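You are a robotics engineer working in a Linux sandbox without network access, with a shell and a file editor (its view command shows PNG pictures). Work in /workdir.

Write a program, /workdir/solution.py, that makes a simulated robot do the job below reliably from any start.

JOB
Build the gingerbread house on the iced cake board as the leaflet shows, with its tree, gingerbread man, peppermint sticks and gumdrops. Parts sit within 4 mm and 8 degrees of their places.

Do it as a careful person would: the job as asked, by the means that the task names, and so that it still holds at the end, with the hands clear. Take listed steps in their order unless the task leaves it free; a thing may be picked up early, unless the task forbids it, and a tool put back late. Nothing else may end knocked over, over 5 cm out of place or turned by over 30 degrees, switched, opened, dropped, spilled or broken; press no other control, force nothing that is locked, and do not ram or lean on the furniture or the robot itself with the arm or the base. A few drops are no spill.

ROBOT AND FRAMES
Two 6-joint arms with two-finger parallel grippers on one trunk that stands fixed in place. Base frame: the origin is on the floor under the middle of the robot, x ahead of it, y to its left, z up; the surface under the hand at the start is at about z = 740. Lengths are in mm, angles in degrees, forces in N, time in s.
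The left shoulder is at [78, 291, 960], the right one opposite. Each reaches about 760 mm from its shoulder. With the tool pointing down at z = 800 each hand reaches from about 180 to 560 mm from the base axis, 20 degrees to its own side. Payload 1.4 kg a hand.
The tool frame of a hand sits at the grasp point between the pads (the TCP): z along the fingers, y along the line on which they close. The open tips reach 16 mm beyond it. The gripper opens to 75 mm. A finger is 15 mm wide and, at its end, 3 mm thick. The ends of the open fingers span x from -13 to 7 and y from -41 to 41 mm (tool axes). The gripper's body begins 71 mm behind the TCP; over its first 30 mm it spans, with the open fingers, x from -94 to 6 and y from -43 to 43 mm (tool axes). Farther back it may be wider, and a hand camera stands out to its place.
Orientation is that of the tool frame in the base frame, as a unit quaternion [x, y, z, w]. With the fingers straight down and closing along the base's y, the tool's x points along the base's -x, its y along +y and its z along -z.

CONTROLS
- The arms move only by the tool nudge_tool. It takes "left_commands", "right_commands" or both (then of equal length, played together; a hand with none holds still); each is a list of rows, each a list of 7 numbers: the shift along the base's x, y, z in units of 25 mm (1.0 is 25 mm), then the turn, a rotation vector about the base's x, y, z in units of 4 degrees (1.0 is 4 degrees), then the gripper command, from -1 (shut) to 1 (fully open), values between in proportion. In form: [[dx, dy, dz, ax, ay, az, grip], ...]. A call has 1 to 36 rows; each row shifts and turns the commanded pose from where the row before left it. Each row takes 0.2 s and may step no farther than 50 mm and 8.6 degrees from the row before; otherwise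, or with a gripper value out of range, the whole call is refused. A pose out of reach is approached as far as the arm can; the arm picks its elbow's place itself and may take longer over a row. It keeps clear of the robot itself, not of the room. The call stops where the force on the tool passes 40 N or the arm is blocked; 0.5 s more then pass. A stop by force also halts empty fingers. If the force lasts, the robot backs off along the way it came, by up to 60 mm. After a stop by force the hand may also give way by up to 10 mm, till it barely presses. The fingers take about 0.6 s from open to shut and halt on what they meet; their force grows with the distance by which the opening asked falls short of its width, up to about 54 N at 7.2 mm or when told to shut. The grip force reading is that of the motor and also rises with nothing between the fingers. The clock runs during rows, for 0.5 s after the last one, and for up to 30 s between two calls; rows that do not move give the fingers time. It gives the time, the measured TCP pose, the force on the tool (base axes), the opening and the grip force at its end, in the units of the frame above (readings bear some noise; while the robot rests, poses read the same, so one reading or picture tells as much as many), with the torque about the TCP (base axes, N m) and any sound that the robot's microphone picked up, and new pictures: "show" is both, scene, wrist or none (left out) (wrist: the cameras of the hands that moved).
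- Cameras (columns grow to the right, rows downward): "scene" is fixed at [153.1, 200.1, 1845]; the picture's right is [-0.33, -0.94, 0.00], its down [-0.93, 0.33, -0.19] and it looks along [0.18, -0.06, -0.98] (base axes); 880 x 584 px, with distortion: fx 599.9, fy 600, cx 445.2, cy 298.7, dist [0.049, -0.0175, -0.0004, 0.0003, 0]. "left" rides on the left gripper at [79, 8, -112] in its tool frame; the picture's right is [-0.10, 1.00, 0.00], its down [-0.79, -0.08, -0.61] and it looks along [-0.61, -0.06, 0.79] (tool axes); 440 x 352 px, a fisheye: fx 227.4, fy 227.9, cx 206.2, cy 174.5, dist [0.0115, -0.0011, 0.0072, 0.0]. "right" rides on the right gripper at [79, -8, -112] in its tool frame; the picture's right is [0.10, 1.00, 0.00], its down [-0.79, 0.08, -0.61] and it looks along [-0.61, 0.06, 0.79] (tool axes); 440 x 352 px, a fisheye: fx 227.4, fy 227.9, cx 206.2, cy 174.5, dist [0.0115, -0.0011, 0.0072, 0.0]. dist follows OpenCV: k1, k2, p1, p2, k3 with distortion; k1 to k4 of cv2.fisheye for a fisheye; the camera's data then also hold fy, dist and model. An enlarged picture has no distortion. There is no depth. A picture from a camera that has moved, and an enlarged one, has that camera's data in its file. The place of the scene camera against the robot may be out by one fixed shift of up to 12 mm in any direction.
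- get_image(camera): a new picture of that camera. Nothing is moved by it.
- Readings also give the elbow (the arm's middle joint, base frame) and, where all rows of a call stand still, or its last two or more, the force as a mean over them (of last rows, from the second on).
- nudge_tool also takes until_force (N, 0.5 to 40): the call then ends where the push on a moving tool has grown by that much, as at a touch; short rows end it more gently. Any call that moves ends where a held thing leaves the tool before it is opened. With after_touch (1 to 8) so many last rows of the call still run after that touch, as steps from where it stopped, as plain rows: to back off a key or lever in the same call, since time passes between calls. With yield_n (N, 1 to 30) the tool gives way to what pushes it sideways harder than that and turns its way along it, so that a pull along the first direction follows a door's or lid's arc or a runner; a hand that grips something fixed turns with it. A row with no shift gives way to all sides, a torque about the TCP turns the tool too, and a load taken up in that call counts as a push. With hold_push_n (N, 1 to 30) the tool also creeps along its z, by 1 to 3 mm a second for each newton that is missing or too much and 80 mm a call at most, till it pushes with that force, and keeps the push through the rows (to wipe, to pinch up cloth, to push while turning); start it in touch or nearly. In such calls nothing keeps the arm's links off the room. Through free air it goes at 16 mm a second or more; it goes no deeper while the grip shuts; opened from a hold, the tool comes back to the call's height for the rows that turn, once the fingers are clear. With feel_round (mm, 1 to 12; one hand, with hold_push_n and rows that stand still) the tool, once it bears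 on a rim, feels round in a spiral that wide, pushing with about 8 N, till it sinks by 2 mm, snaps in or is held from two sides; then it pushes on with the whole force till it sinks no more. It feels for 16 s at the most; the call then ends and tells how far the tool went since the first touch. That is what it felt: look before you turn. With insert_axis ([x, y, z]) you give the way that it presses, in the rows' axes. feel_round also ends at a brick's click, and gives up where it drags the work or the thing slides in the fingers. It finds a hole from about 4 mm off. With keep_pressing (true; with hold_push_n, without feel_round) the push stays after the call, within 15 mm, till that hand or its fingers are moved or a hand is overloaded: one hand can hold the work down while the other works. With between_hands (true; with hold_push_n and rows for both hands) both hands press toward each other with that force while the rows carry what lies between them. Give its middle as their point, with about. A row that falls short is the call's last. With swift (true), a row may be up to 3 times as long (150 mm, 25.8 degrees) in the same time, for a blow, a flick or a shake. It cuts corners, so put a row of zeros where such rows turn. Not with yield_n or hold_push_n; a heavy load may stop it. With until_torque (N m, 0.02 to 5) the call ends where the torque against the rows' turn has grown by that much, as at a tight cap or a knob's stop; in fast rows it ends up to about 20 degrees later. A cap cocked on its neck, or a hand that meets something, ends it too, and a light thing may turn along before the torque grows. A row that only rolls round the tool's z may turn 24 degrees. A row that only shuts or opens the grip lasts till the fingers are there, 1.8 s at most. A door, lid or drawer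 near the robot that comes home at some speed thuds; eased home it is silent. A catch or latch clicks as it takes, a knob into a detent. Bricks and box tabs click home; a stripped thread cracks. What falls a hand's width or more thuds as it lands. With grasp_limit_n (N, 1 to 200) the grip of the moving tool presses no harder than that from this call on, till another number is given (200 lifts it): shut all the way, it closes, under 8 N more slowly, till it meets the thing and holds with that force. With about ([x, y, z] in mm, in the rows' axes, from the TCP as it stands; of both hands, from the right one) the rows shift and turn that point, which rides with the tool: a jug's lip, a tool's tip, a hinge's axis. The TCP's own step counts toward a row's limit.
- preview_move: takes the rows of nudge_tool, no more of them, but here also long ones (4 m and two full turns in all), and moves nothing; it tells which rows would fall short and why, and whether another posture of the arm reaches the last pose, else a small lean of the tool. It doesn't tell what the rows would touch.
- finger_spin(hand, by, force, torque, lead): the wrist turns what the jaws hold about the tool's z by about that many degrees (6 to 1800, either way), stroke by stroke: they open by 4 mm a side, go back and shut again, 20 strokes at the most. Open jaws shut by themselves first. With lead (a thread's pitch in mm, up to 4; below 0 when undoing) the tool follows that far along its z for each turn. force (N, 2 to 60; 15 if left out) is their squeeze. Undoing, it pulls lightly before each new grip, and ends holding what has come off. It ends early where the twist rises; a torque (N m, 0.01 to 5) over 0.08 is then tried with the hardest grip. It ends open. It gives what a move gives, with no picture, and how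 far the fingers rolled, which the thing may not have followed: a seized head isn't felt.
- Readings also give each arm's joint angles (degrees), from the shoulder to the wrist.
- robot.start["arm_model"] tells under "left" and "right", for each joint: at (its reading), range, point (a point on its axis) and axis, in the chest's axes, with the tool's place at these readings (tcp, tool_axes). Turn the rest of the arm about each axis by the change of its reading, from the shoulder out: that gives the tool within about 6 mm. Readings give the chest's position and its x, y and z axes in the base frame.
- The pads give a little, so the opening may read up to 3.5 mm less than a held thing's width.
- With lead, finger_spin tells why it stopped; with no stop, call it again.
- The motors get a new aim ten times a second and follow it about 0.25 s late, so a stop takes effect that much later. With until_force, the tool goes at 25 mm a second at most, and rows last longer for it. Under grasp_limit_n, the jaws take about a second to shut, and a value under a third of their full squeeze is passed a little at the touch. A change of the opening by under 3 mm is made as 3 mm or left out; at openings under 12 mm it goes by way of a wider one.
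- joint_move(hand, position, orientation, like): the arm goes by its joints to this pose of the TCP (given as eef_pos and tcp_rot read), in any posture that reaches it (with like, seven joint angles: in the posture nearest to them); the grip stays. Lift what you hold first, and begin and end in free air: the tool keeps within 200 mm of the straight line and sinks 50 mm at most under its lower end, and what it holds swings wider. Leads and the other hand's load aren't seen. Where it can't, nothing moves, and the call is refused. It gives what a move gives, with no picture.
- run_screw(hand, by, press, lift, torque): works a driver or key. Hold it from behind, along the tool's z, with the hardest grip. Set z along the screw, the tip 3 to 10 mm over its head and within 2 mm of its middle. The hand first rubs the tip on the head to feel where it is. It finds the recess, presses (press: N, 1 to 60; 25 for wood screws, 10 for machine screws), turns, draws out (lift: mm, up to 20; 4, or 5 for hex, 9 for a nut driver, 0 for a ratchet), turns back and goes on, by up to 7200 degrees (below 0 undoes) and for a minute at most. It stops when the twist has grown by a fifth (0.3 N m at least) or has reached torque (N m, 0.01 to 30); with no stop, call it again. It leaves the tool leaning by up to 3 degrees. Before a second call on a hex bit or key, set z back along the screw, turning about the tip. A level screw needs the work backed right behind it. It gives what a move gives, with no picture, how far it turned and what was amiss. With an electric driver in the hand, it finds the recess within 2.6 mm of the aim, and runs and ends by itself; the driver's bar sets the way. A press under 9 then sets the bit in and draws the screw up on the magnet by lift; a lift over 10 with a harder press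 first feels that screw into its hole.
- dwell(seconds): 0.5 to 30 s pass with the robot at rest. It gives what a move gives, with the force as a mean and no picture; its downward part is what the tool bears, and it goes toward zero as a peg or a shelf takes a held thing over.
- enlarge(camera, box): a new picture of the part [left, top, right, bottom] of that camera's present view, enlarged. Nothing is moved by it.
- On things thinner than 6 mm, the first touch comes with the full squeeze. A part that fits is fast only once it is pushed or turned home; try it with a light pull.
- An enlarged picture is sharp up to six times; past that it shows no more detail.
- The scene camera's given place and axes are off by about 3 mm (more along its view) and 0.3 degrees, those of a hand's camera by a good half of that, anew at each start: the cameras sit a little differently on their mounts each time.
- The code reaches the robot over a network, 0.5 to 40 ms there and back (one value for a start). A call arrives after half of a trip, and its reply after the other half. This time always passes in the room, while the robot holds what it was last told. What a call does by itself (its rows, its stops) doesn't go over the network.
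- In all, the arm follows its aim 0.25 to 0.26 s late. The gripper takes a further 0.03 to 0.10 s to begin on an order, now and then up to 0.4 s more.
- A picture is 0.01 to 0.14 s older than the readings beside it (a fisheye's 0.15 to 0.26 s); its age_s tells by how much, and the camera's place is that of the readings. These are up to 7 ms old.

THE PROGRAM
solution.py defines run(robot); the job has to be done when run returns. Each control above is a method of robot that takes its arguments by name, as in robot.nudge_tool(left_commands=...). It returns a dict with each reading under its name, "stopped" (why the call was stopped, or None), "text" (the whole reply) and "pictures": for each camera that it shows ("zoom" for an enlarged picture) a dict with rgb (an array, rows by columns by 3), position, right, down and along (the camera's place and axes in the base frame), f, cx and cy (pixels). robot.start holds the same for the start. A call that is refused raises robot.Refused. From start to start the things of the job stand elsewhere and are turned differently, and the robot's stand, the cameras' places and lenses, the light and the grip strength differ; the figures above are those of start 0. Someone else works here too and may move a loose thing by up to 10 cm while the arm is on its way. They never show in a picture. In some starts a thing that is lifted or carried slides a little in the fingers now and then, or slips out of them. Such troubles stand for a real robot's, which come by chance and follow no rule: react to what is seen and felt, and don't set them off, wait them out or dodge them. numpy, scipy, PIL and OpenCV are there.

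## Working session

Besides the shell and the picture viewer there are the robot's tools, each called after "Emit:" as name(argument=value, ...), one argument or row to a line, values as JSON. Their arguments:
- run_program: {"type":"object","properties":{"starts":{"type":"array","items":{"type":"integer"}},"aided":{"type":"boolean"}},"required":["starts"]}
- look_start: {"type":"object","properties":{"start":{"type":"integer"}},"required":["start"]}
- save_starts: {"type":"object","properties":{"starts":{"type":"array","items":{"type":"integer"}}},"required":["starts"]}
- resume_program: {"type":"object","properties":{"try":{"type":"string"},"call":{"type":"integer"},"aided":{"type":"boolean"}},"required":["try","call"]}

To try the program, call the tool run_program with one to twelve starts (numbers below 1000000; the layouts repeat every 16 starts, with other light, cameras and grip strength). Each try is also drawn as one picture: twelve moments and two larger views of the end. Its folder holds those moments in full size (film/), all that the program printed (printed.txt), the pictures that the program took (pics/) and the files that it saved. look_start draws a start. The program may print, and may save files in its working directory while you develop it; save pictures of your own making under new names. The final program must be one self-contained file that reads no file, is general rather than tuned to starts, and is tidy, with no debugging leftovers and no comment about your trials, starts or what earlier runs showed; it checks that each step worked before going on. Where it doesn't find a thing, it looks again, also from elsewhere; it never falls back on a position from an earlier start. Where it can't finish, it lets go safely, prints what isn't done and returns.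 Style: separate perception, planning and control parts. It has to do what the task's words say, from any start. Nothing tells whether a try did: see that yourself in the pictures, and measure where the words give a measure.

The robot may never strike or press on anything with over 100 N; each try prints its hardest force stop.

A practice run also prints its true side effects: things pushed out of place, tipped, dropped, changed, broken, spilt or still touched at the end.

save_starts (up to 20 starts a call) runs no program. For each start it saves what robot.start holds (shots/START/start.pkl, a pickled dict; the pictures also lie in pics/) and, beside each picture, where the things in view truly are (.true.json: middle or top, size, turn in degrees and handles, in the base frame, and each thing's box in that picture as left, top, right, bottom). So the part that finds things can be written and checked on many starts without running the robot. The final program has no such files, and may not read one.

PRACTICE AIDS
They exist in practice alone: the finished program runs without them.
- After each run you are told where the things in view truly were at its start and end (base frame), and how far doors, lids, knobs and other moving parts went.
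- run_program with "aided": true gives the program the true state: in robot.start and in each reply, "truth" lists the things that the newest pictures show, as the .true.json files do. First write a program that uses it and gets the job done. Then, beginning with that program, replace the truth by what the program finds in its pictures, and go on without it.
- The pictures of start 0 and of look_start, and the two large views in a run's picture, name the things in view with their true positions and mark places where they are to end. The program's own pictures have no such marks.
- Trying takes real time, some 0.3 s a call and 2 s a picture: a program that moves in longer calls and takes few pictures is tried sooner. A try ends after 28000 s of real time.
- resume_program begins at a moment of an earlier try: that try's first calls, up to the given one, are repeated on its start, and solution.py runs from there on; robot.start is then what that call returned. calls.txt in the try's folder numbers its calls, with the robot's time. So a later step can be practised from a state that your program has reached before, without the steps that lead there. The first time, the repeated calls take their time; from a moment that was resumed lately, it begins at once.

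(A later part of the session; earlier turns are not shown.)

View /workdir/runs/002_start0/film.png

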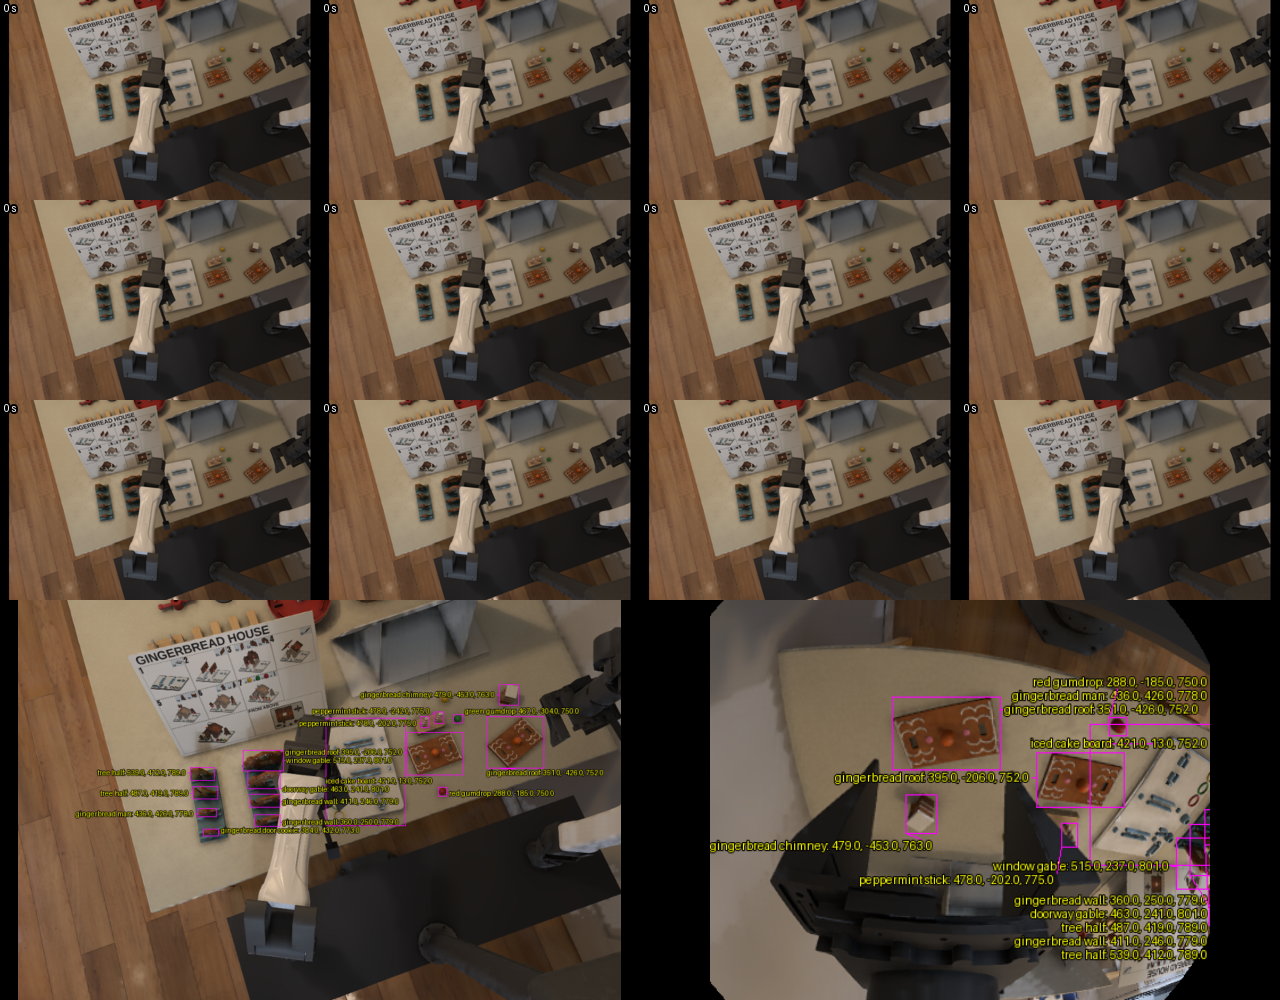

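View /workdir/runs/002_start0/pics/001_zoom.png

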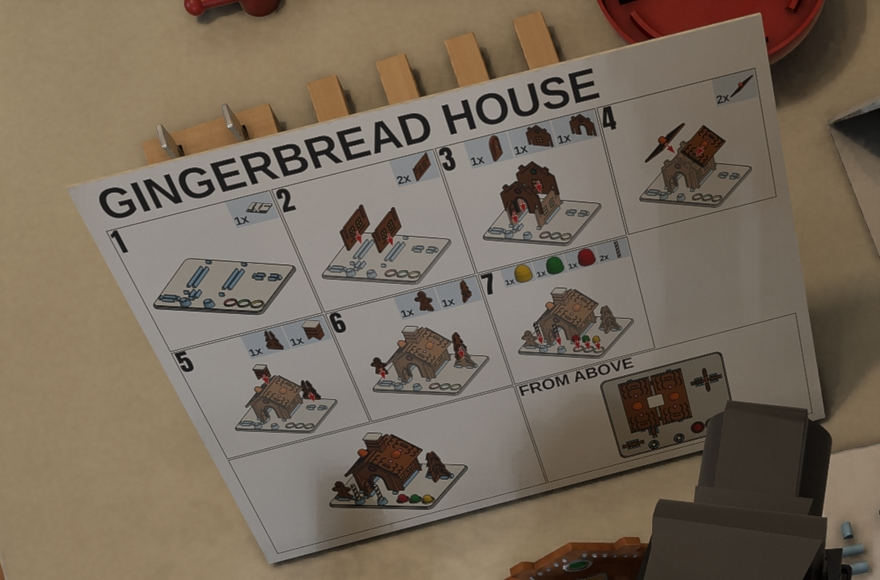

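View /workdir/runs/002_start0/pics/002_zoom.png

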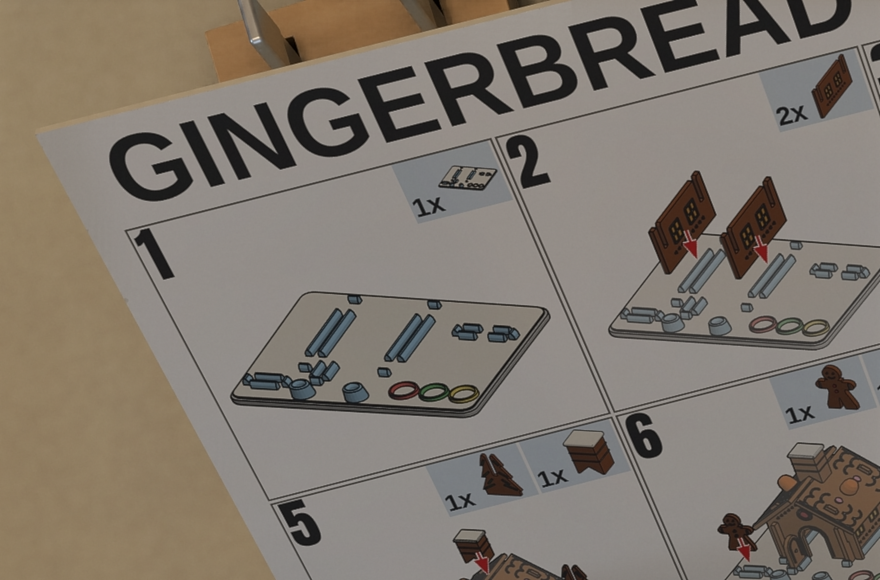

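View /workdir/runs/002_start0/pics/004_zoom.png

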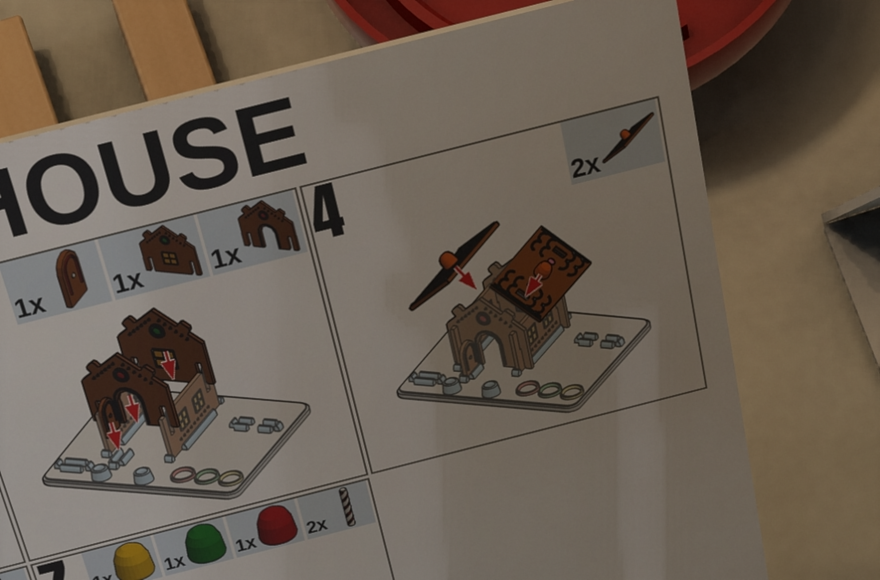

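View /workdir/runs/002_start0/pics/006_zoom.png

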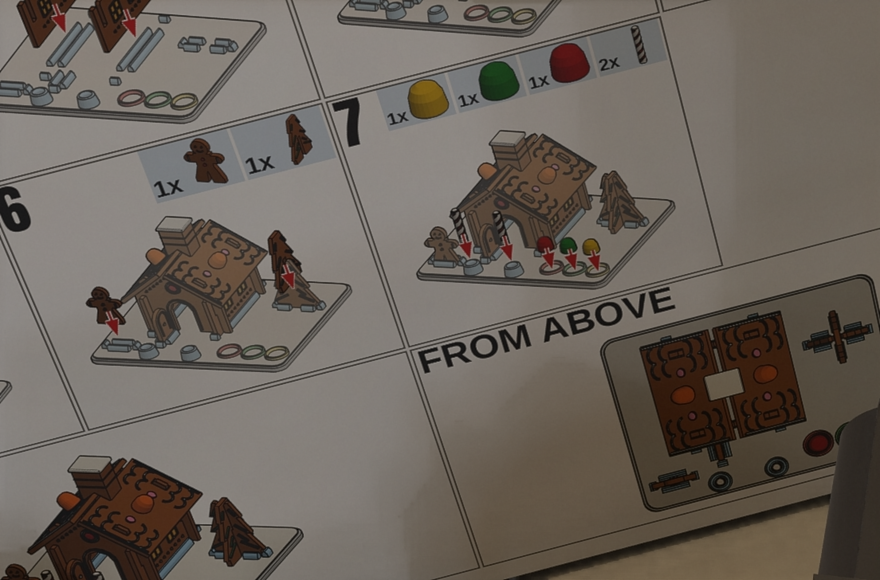

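View /workdir/runs/002_start0/pics/008_zoom.png

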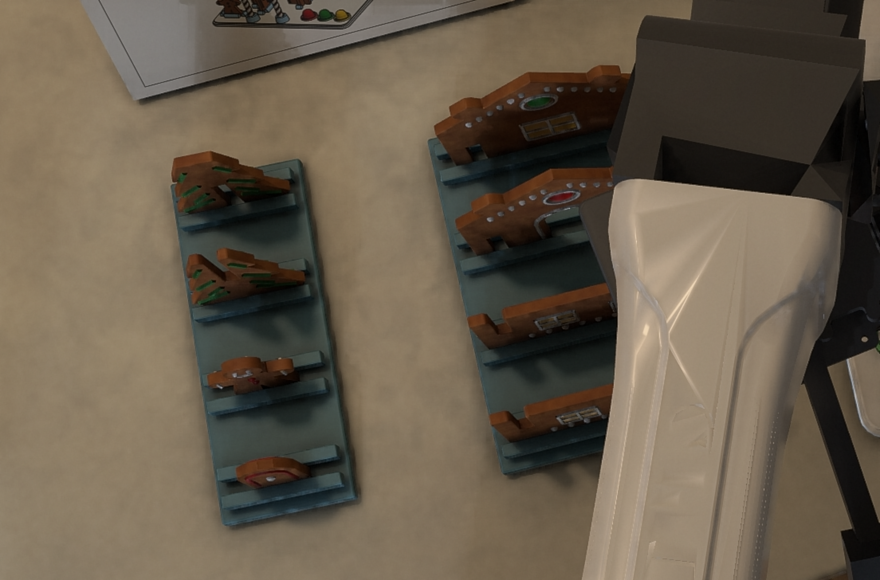

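View /workdir/runs/002_start0/pics/010_zoom.png

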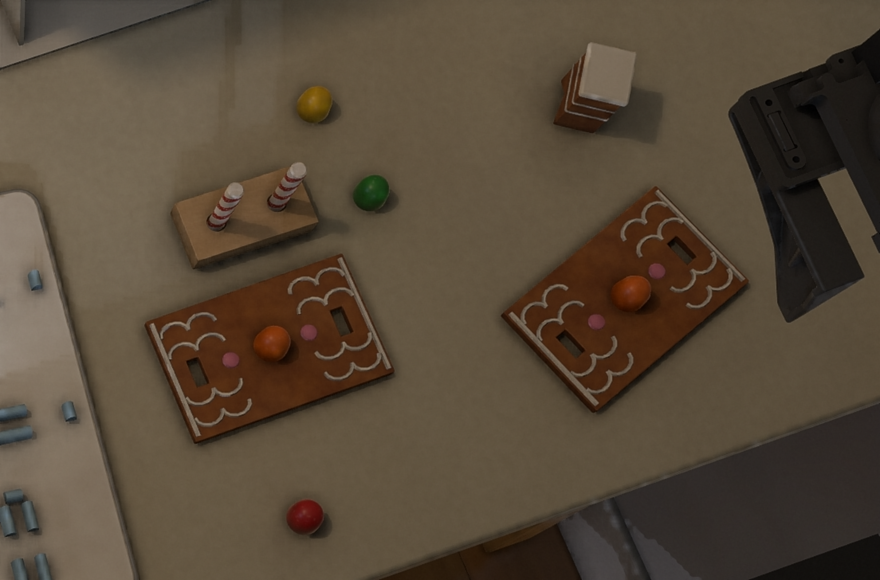

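```bash
cd /workdir; cat > /tmp/a.py <<'EOF'
import json, pickle, numpy as np, cv2
for s in range(16):
    t=json.load(open(f'shots/{s}/pics/000_scene.true.json'))['things']
    st=pickle.load(open(f'shots/{s}/start.pkl','rb'))
    c=st['pictures']['scene']
    print(s, 'cam',c['position'],c['right'],c['along'],c['f'],'L',st['left_eef_pos'],'R',st['right_eef_pos'], st['chest position'])
    print('   ', '; '.join(f"{x['name'].replace('gingerbread ','')} {int(x['centre'][0])},{int(x['centre'][1])},{int(x['centre'][2])}@{int(x['yaw'])}" for x in t))
ims=[cv2.resize(cv2.imread(f'shots/{s}/pics/000_scene.png'),(660,438),interpolation=cv2.INTER_AREA) for s in range(16)]
for k in range(2):
    g=np.vstack([np.hstack(ims[k*8+r*3:k*8+min(r*3+3,8)]+([ims[0]*0] if r==2 else [])) for r in range(3)])
    cv2.imwrite(f'/tmp/g{k}.png',g)
EOF
python3 /tmp/a.py
```

```text
0 cam [ 153.1  200.1 1845. ] [-0.3332 -0.9429  0.    ] [ 0.1818 -0.0643 -0.9812] 599.9 L [293.8, 159.6, 1000.1] R [284.6, -419.7, 953.8] [0.3, -0.1, 959.9]
    iced cake board 421,13,752@173; wall 360,250,779@-95; doorway gable 463,241,801@-95; tree half 487,419,789@-97; roof 351,-426,752@-160; wall 411,246,779@-95; window gable 515,237,801@-95; tree half 539,412,789@-97; roof 395,-206,752@1; door cookie 384,432,773@-97; man 436,426,778@-97; chimney 479,-453,763@-34; peppermint stick 478,-202,775@-91; peppermint stick 478,-242,775@-91; red gumdrop 288,-185,750@-28; green gumdrop 467,-304,750@-119
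1 cam [  94.4 -173.7 1836.4] [ 0.8457 -0.5337  0.    ] [ 0.1496  0.237  -0.9599] 676.3 L [316.3, 285.1, 1021.4] R [293.7, -403.4, 955.4] [-0.0, 0.0, 960.1]
    iced cake board 377,40,752@-180; wall 242,285,779@-100; doorway gable 345,267,801@-100; tree half 346,465,789@-98; roof 294,-177,752@-2; wall 294,276,779@-100; window gable 396,258,801@-100; tree half 398,458,789@-98; roof 415,-214,752@-8; door cookie 243,479,773@-98; man 295,472,778@-98; chimney 509,-389,763@-37; peppermint stick 516,-195,775@-92; peppermint stick 515,-235,775@-92; red gumdrop 506,-110,750@9; green gumdrop 360,-387,750@-98
2 cam [ 144.3 -252.6 1824.9] [ 0.7849 -0.6196  0.    ] [ 0.2506  0.3174 -0.9146] 607.3 L [314.6, 242.6, 994.7] R [288.5, -417.6, 1015.9] [0.2, -0.1, 959.9]
    iced cake board 460,23,752@4; wall 389,242,779@-92; doorway gable 492,238,801@-92; tree half 513,378,789@-97; roof 377,-241,752@-19; wall 441,240,779@-92; window gable 544,236,801@-92; tree half 564,372,789@-97; roof 496,-276,752@-1; door cookie 409,390,773@-97; man 461,384,778@-97; chimney 432,-455,763@-170; peppermint stick 603,-210,775@-122; peppermint stick 582,-245,775@-122; red gumdrop 583,-318,750@-6; green gumdrop 449,-126,750@146
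3 cam [  48.2  732.2 1913.5] [-0.8539 -0.5205  0.    ] [ 0.3042 -0.4991 -0.8114] 783.1 L [331.4, 216.1, 986.2] R [278.0, -434.1, 956.4] [-0.2, -0.0, 960.1]
    iced cake board 440,10,752@19; wall 350,251,779@-92; doorway gable 454,247,801@-92; tree half 511,416,789@-88; roof 310,-223,752@-5; wall 402,249,779@-92; window gable 506,245,801@-92; tree half 563,417,789@-88; roof 450,-230,752@12; door cookie 407,413,773@-88; man 459,414,778@-88; chimney 367,-375,763@1; peppermint stick 573,-220,775@-78; peppermint stick 582,-259,775@-78; red gumdrop 455,-343,750@17; green gumdrop 474,-429,750@-95
4 cam [   2.3 1080.6 1597.1] [-0.943  -0.3329  0.    ] [ 0.2659 -0.7532 -0.6016] 783.1 L [310.0, 245.5, 956.2] R [273.8, -20.4, 977.4] [0.1, 0.2, 960.1]
    iced cake board 311,23,752@-1; wall 186,248,779@-89; doorway gable 290,249,801@-89; tree half 400,388,789@-93; roof 213,-225,752@-7; wall 238,248,779@-89; window gable 342,250,801@-89; tree half 452,386,789@-93; roof 302,-438,752@-22; door cookie 296,394,773@-93; man 348,391,778@-93; chimney 410,-316,763@-163; peppermint stick 414,-139,775@-124; peppermint stick 392,-173,775@-124; red gumdrop 404,-257,750@30; green gumdrop 333,-306,750@132
5 cam [ -37.   879.6 1204.2] [-0.8757 -0.4828  0.    ] [ 0.4434 -0.8043 -0.3956] 766.2 L [354.3, 260.3, 955.5] R [283.6, -421.3, 953.5] [0.1, 0.1, 959.8]
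    iced cake board 357,11,752@-95; wall 207,240,779@-90; doorway gable 311,240,801@-90; tree half 347,400,789@-117; roof 244,-274,752@-1; wall 259,240,779@-90; window gable 363,240,801@-90; tree half 393,376,789@-117; roof 363,-267,752@-4; door cookie 255,448,773@-117; man 301,424,778@-117; chimney 466,-346,763@35; peppermint stick 473,-213,775@-77; peppermint stick 482,-252,775@-77; red gumdrop 478,-455,750@166; green gumdrop 329,-444,750@172
6 cam [ 130.4   14.  1854.1] [ 0.0067 -1.      0.    ] [ 0.3329  0.0022 -0.943 ] 684.2 L [274.7, 575.6, 955.7] R [367.7, -462.5, 951.8] [0.1, -0.2, 960.1]
    iced cake board 571,59,752@-87; wall 401,287,779@-90; doorway gable 505,288,801@-90; tree half 546,461,789@-73; roof 395,-83,752@177; wall 453,287,779@-90; window gable 557,288,801@-90; tree half 595,477,789@-73; roof 477,-259,752@-47; door cookie 446,431,773@-73; man 496,446,778@-73; chimney 555,-414,763@-123; peppermint stick 675,-221,775@-118; peppermint stick 656,-256,775@-118; red gumdrop 616,-139,750@-78; green gumdrop 356,-283,750@82
7 cam [-444.3 1985.9 1391. ] [-0.892 -0.452  0.   ] [ 0.4395 -0.8672 -0.2341] 783.1 L [227.1, 493.5, 992.0] R [285.6, -422.1, 1004.7] [0.1, 0.1, 960.1]
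    iced cake board 498,-6,752@-86; wall 378,252,779@-91; doorway gable 482,251,801@-91; tree half 542,425,789@-90; roof 397,-452,752@-179; wall 430,251,779@-91; window gable 534,250,801@-91; tree half 594,425,789@-90; roof 451,-231,752@1; door cookie 438,424,773@-90; man 490,424,778@-90; chimney 591,-425,763@-7; peppermint stick 544,-187,775@-102; peppermint stick 535,-226,775@-102; red gumdrop 630,-324,750@-72; green gumdrop 606,-222,750@71
8 cam [  32.   716.3 1968.1] [-0.8292 -0.5589  0.    ] [ 0.2935 -0.4355 -0.851 ] 783.1 L [303.9, 253.6, 1017.2] R [293.8, -402.6, 953.9] [-0.1, -0.0, 959.9]
    iced cake board 475,57,752@-83; wall 289,300,779@-88; doorway gable 393,304,801@-88; tree half 453,462,789@-81; roof 334,-385,752@-74; wall 341,302,779@-88; window gable 445,306,801@-88; tree half 504,470,789@-81; roof 361,-184,752@-25; door cookie 350,445,773@-81; man 402,453,778@-81; chimney 494,-429,763@134; peppermint stick 487,-195,775@-98; peppermint stick 482,-235,775@-98; red gumdrop 470,-301,750@57; green gumdrop 553,-253,750@-32
9 cam [-266.   685.2 1940.5] [-0.6515 -0.7586  0.    ] [ 0.4772 -0.4099 -0.7773] 783.1 L [345.7, 192.2, 957.1] R [284.8, -419.4, 954.4] [0.1, 0.0, 960.0]
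    iced cake board 415,-12,752@-3; wall 314,256,779@-90; doorway gable 418,255,801@-90; tree half 411,423,789@-96; roof 310,-224,752@-8; wall 366,255,779@-90; window gable 470,255,801@-90; tree half 463,418,789@-96; roof 424,-212,752@3; door cookie 308,433,773@-96; man 360,428,778@-96; chimney 517,-424,763@-160; peppermint stick 580,-261,775@-85; peppermint stick 583,-301,775@-85; red gumdrop 464,-402,750@-82; green gumdrop 503,-224,750@8
10 cam [  34.9  204.9 1841.4] [-0.1953 -0.9808  0.    ] [ 0.2472 -0.0492 -0.9677] 675.2 L [252.2, 387.9, 956.3] R [313.9, -347.2, 954.2] [0.0, -0.1, 960.1]
    iced cake board 420,118,752@89; wall 245,344,779@-88; doorway gable 349,348,801@-88; tree half 396,506,789@-123; roof 283,-249,752@176; wall 297,346,779@-88; window gable 401,350,801@-88; tree half 439,477,789@-123; roof 398,-147,752@4; door cookie 308,563,773@-123; man 352,534,778@-123; chimney 493,-321,763@81; peppermint stick 510,-75,775@-92; peppermint stick 509,-115,775@-92; red gumdrop 273,-113,750@-62; green gumdrop 243,69,750@-86
11 cam [  -9.9  284.3 2159.8] [-0.5302 -0.8479  0.    ] [ 0.2434 -0.1522 -0.9579] 783.1 L [353.5, 179.2, 956.9] R [354.0, -485.1, 954.0] [0.0, 0.2, 960.1]
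    iced cake board 431,10,752@92; wall 338,239,779@-87; doorway gable 442,246,801@-87; tree half 469,410,789@-93; roof 316,-257,752@171; wall 390,242,779@-87; window gable 494,249,801@-87; tree half 521,407,789@-93; roof 496,-501,752@23; door cookie 366,416,773@-93; man 417,413,778@-93; chimney 391,-372,763@47; peppermint stick 437,-261,775@-79; peppermint stick 445,-300,775@-79; red gumdrop 548,-323,750@134; green gumdrop 263,-438,750@-33
12 cam [ 167.  -112.8 1816.7] [ 0.3735 -0.9276  0.    ] [ 0.2843  0.1145 -0.9519] 659.4 L [333.2, 215.2, 955.7] R [277.0, -437.4, 955.2] [0.1, 0.1, 960.0]
    iced cake board 509,-12,752@-88; wall 369,243,779@-96; doorway gable 473,231,801@-96; tree half 481,415,789@-78; roof 362,-255,752@10; wall 421,237,779@-96; window gable 524,226,801@-96; tree half 532,426,789@-78; roof 521,-241,752@0; door cookie 379,394,773@-78; man 430,405,778@-78; chimney 570,-416,763@87; peppermint stick 616,-217,775@-71; peppermint stick 629,-255,775@-71; red gumdrop 390,-381,750@-85; green gumdrop 467,-387,750@79
13 cam [  35.4  769.9 1394.8] [-0.8244 -0.566   0.    ] [ 0.4574 -0.6662 -0.5891] 779.0 L [314.6, 241.4, 1008.3] R [286.7, -416.3, 954.6] [-0.1, 0.0, 959.9]
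    iced cake board 425,20,752@8; wall 343,247,779@-94; doorway gable 447,240,801@-94; tree half 424,438,789@-61; roof 340,-295,752@-177; wall 395,243,779@-94; window gable 499,236,801@-94; tree half 470,463,789@-61; roof 465,-230,752@18; door cookie 333,388,773@-61; man 379,413,778@-61; chimney 376,-408,763@-13; peppermint stick 563,-243,775@-92; peppermint stick 561,-283,775@-92; red gumdrop 507,-347,750@-174; green gumdrop 559,-185,750@89
14 cam [-387.5  792.8 1737.6] [-0.6149 -0.7886  0.    ] [ 0.6085 -0.4745 -0.636 ] 783.1 L [315.4, 239.4, 1018.4] R [270.8, -33.3, 956.3] [0.0, -0.2, 960.1]
    iced cake board 479,54,752@-98; wall 307,290,779@-90; doorway gable 411,290,801@-90; tree half 437,478,789@-88; roof 326,-285,752@-7; wall 359,290,779@-90; window gable 463,290,801@-90; tree half 489,480,789@-88; roof 468,-183,752@6; door cookie 333,475,773@-88; man 385,476,778@-88; chimney 429,-335,763@54; peppermint stick 580,-168,775@-105; peppermint stick 570,-207,775@-105; red gumdrop 374,-151,750@134; green gumdrop 303,-167,750@35
15 cam [ 159.1  251.8 1833.3] [-0.5919 -0.806   0.    ] [ 0.2392 -0.1757 -0.9549] 533.0 L [338.7, 286.9, 955.5] R [288.5, -412.4, 954.1] [0.1, 0.1, 960.1]
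    iced cake board 464,-17,752@-94; wall 438,242,779@-87; doorway gable 542,248,801@-87; tree half 444,434,789@-72; roof 453,-483,752@66; wall 490,245,779@-87; window gable 594,251,801@-87; tree half 493,450,789@-72; roof 498,-240,752@0; door cookie 345,401,773@-72; man 394,418,778@-72; chimney 409,-281,763@-67; peppermint stick 606,-270,775@-114; peppermint stick 590,-307,775@-114; red gumdrop 477,-386,750@-98; green gumdrop 303,-68,750@175
```

View /tmp/g0.png

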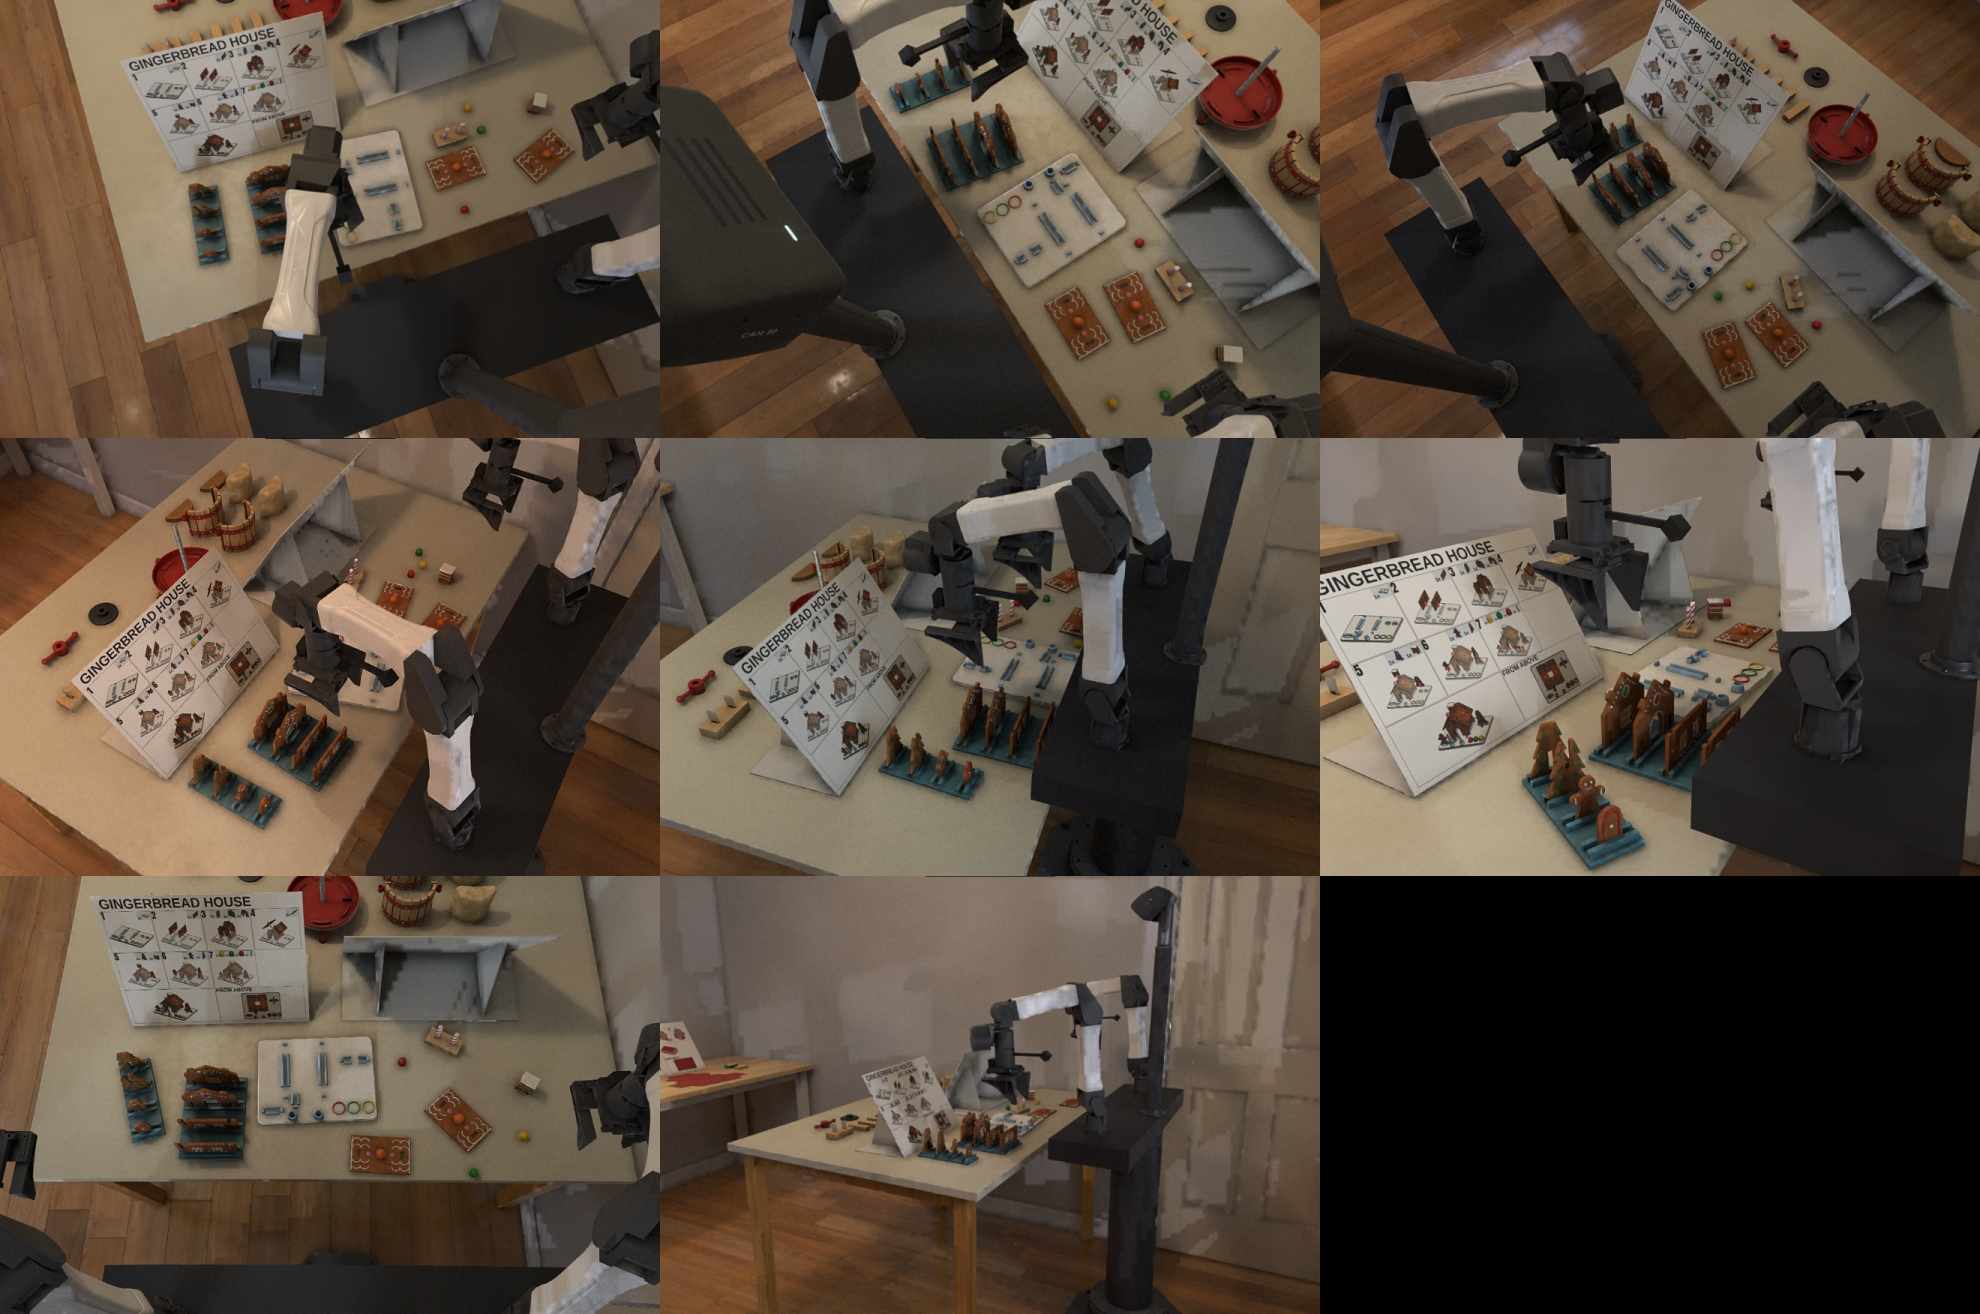

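View /tmp/g1.png

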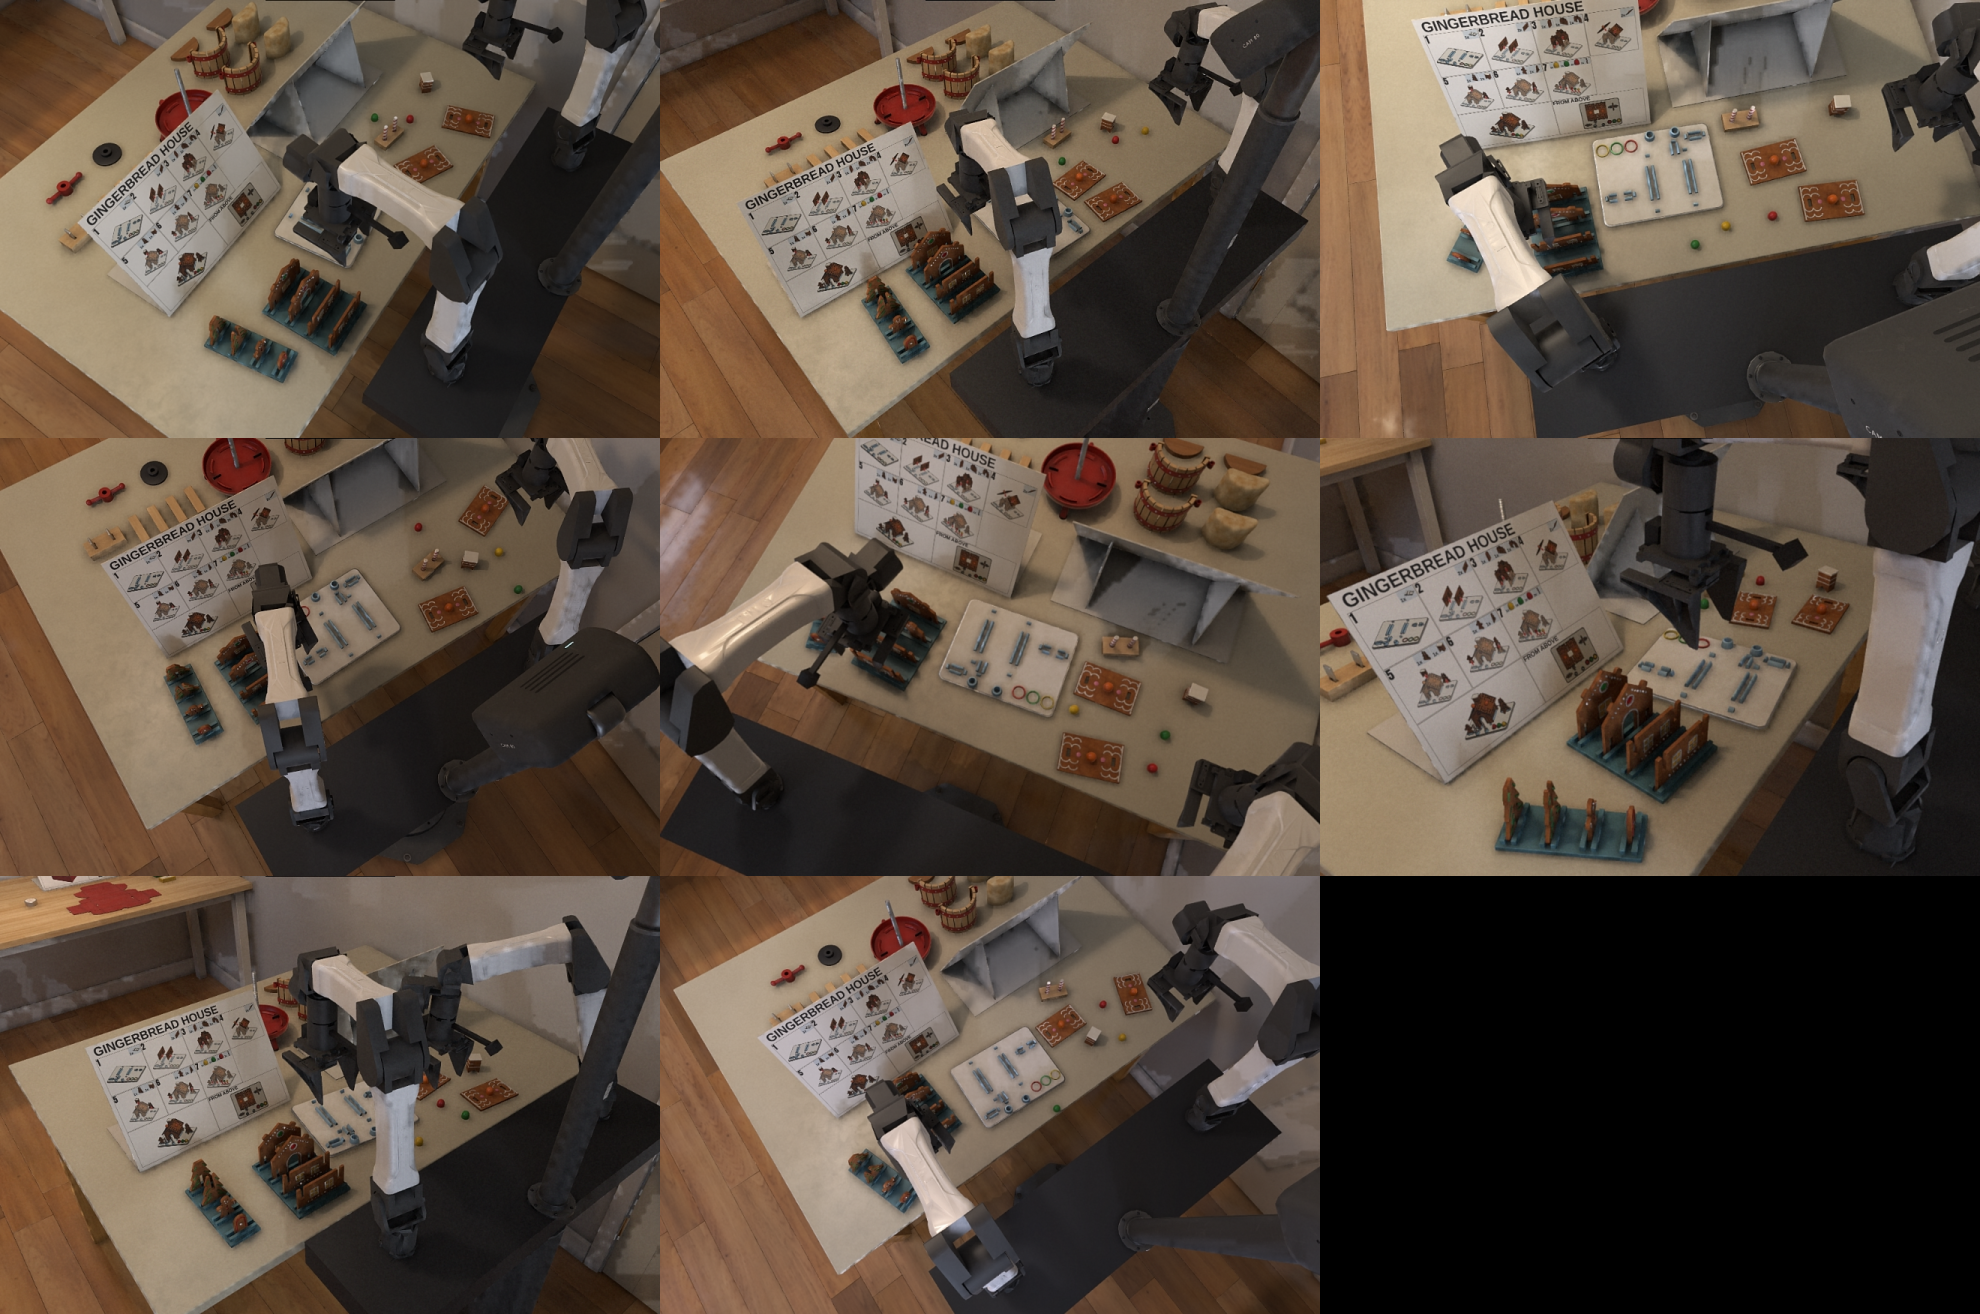

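Emit:
look_start(
  start=6,
)

```text
clock: 0.0
left_eef_pos: [274.7, 575.6, 955.7]
left_tcp_rot: [-0.005, 1.0, 0.006, 0.001]
left_wrist_force: [-0.8, -1.2, -0.5]
left_ft_torque: [0.01, -0.04, 0.01]
left_finger_gap: 75.1
left_finger_force: 0.0
left_joint angles: [-46.7, 23.2, 0.0, 82.0, 74.2, 90.4, -46.1]
left_elbow: [144.8, 389.8, 1203.1]
right_eef_pos: [367.7, -462.5, 951.8]
right_tcp_rot: [0.003, 1.0, -0.005, 0.002]
right_wrist_force: [0.0, -0.3, 0.2]
right_ft_torque: [0.0, 0.04, 0.01]
right_finger_gap: 75.1
right_finger_force: 0.1
right_joint angles: [-24.6, 25.5, 0.0, 79.6, 74.4, 90.5, -24.2]
right_elbow: [182.1, -356.1, 1197.9]
chest position: [0.1, -0.2, 960.1]
chest axes: [[1.0, 0.0, 0.0], [0.0, 1.0, 0.0], [0.0, 0.0, 1.0]]
pictures: runs/003_start6/pics/000_scene.png, runs/003_start6/pics/000_right.png, runs/003_start6/pics/000_left.png
```

View /workdir/runs/003_start6/pics/000_scene.png

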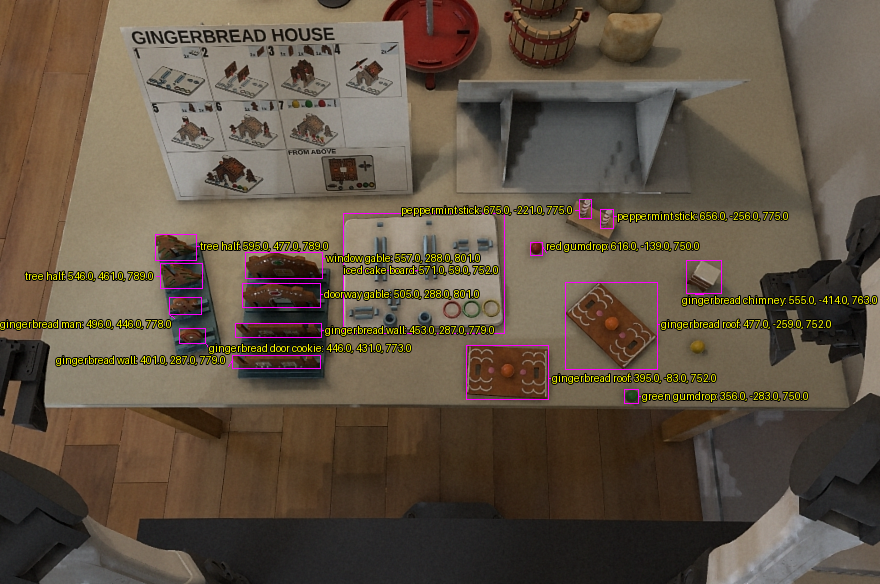

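```bash
cd /workdir; cat > /tmp/a.py <<'EOF'
import json, pickle, numpy as np, cv2
for s in range(16):
    st=pickle.load(open(f'shots/{s}/start.pkl','rb'))
    for h in ('left','right'):
        c=st['pictures'][h]
        from scipy.spatial.transform import Rotation as R
        Rt=R.from_quat(st[h+'_tcp_rot']).as_matrix(); p=np.array(st[h+'_eef_pos'])
        if s<5: print(s,h,np.round(Rt.T@(c['position']-p),1),np.round(Rt.T@c['along'],3),np.round(Rt.T@c['right'],3),c['f'],c['fy'],c['cx'],c['cy'],c['dist'],c['rgb'].shape)
    if s<3: print(st['arm_model']['left'])
print(list(st.keys()))
EOF
python3 /tmp/a.py; pip list 2>/dev/null; which gcc g++ cc
```

```text
0 left [  78.6    7.5 -113.6] [-0.609 -0.059  0.791] [-0.096  0.995 -0.   ] 227.4 227.9 206.2 174.5 [ 0.0115 -0.0011  0.0072  0.    ] (352, 440, 3)
0 right [  78.    -7.3 -112.8] [-0.61  0.06  0.79] [0.098 0.995 0.   ] 227.4 227.9 206.2 174.5 [ 0.0115 -0.0011  0.0072  0.    ] (352, 440, 3)
{'at': [26.77, 8.42, 0.0, 90.96, 80.31, 89.79, 26.18], 'range': [[-148.0, 173.0], [-88.0, 118.0], [0.0, 0.0], [2.0, 175.0], [-88.0, 88.0], [2.0, 178.0], [-118.0, 118.0]], 'point': [[60.0, 300.0, -40.9], [77.8, 291.0, 0.0], [77.8, 291.0, 0.0], [112.4, 273.6, 261.2], [336.9, 160.3, 280.4], [372.5, 142.3, 206.6], [337.4, 159.9, 171.1]], 'axis': [[0.0, 0.0, -1.0], [0.4505, 0.8928, 0.0], [0.0, 0.0, 0.0], [0.4505, 0.8928, 0.0], [0.4505, 0.8928, 0.0], [0.8928, -0.4505, 0.0054], [-0.0031, 0.0057, 1.0]], 'slides': [False, False, False, False, False, False, False], 'tcp': [293.8, 159.6, 40.0], 'tool_axes': [[-0.9999, 0.0104, -0.0032], [0.0104, 0.9999, -0.0057], [0.0031, -0.0057, -1.0]]}
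1 left [  79.5    7.9 -113.7] [-0.611 -0.059  0.79 ] [-0.095  0.995  0.002] 227.4 227.9 206.2 174.5 [ 0.0115 -0.0011  0.0072  0.    ] (352, 440, 3)
1 right [  79.6   -8.6 -113.2] [-0.609  0.061  0.791] [ 0.099  0.995 -0.   ] 227.4 227.9 206.2 174.5 [ 0.0115 -0.0011  0.0072  0.    ] (352, 440, 3)
{'at': [2.94, 6.44, 0.0, 88.28, 84.8, 90.08, 2.51], 'range': [[-148.0, 173.0], [-88.0, 118.0], [0.0, 0.0], [2.0, 175.0], [-88.0, 88.0], [2.0, 178.0], [-118.0, 118.0]], 'point': [[60.0, 300.0, -40.9], [80.0, 298.9, 0.0], [80.0, 298.9, 0.0], [109.5, 297.4, 262.3], [358.3, 284.7, 302.0], [398.4, 282.6, 228.3], [359.2, 284.7, 192.7]], 'axis': [[0.0, 0.0, -1.0], [0.0513, 0.9987, 0.0], [0.0, 0.0, 0.0], [0.0513, 0.9987, 0.0], [0.0513, 0.9987, 0.0], [0.9987, -0.0513, 0.0085], [-0.0086, -0.0009, 1.0]], 'slides': [False, False, False, False, False, False, False], 'tcp': [316.4, 285.1, 61.3], 'tool_axes': [[-0.9999, 0.0074, -0.0086], [0.0074, 1.0, 0.001], [0.0086, 0.0009, -1.0]]}
2 left [  78.9    8.4 -113.7] [-0.609 -0.061  0.791] [-0.098  0.995  0.001] 227.4 227.9 206.2 174.5 [ 0.0115 -0.0011  0.0072  0.    ] (352, 440, 3)
2 right [  79.8   -6.8 -113.3] [-0.608  0.058  0.792] [0.098 0.995 0.002] 227.4 227.9 206.2 174.5 [ 0.0115 -0.0011  0.0072  0.    ] (352, 440, 3)
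{'at': [11.16, 6.59, 0.0, 94.18, 78.82, 90.39, 10.72], 'range': [[-148.0, 173.0], [-88.0, 118.0], [0.0, 0.0], [2.0, 175.0], [-88.0, 88.0], [2.0, 178.0], [-118.0, 118.0]], 'point': [[60.0, 300.0, -40.9], [79.6, 296.1, 0.0], [79.6, 296.1, 0.0], [109.4, 290.2, 262.3], [356.5, 241.5, 275.4], [395.8, 233.8, 201.7], [357.3, 241.6, 166.1]], 'axis': [[0.0, 0.0, -1.0], [0.1935, 0.9811, 0.0], [0.0, 0.0, 0.0], [0.1935, 0.9811, 0.0], [0.1935, 0.9811, 0.0], [0.9811, -0.1935, 0.0071], [-0.0083, -0.0054, 1.0]], 'slides': [False, False, False, False, False, False, False], 'tcp': [314.4, 242.6, 34.8], 'tool_axes': [[-0.9999, 0.0076, -0.0083], [0.0076, 1.0, 0.0054], [0.0083, 0.0054, -1.0]]}
3 left [  79.     7.6 -113.6] [-0.609 -0.059  0.791] [-0.098  0.995 -0.002] 227.4 227.9 206.2 174.5 [ 0.0115 -0.0011  0.0072  0.    ] (352, 440, 3)
3 right [  79.4   -8.1 -112.6] [-0.61  0.06  0.79] [ 0.096  0.995 -0.002] 227.4 227.9 206.2 174.5 [ 0.0115 -0.0011  0.0072  0.    ] (352, 440, 3)
4 left [  79.1    7.6 -113.1] [-0.609 -0.062  0.791] [-0.099  0.995  0.001] 227.4 227.9 206.2 174.5 [ 0.0115 -0.0011  0.0072  0.    ] (352, 440, 3)
4 right [  78.    -8.3 -113. ] [-0.607  0.058  0.792] [0.097 0.995 0.001] 227.4 227.9 206.2 174.5 [ 0.0115 -0.0011  0.0072  0.    ] (352, 440, 3)
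['stopped', 'text', 'clock', 'left_eef_pos', 'left_tcp_rot', 'left_wrist_force', 'left_ft_torque', 'left_finger_gap', 'left_finger_force', 'left_joint angles', 'left_elbow', 'right_eef_pos', 'right_tcp_rot', 'right_wrist_force', 'right_ft_torque', 'right_finger_gap', 'right_finger_force', 'right_joint angles', 'right_elbow', 'chest position', 'chest axes', 'pictures', 'arm_model']which: no gcc in (/usr/local/sbin:/usr/local/bin:/usr/sbin:/usr/bin:/sbin:/bin)
which: no g++ in (/usr/local/sbin:/usr/local/bin:/usr/sbin:/usr/bin:/sbin:/bin)
which: no cc in (/usr/local/sbin:/usr/local/bin:/usr/sbin:/usr/bin:/sbin:/bin)
```

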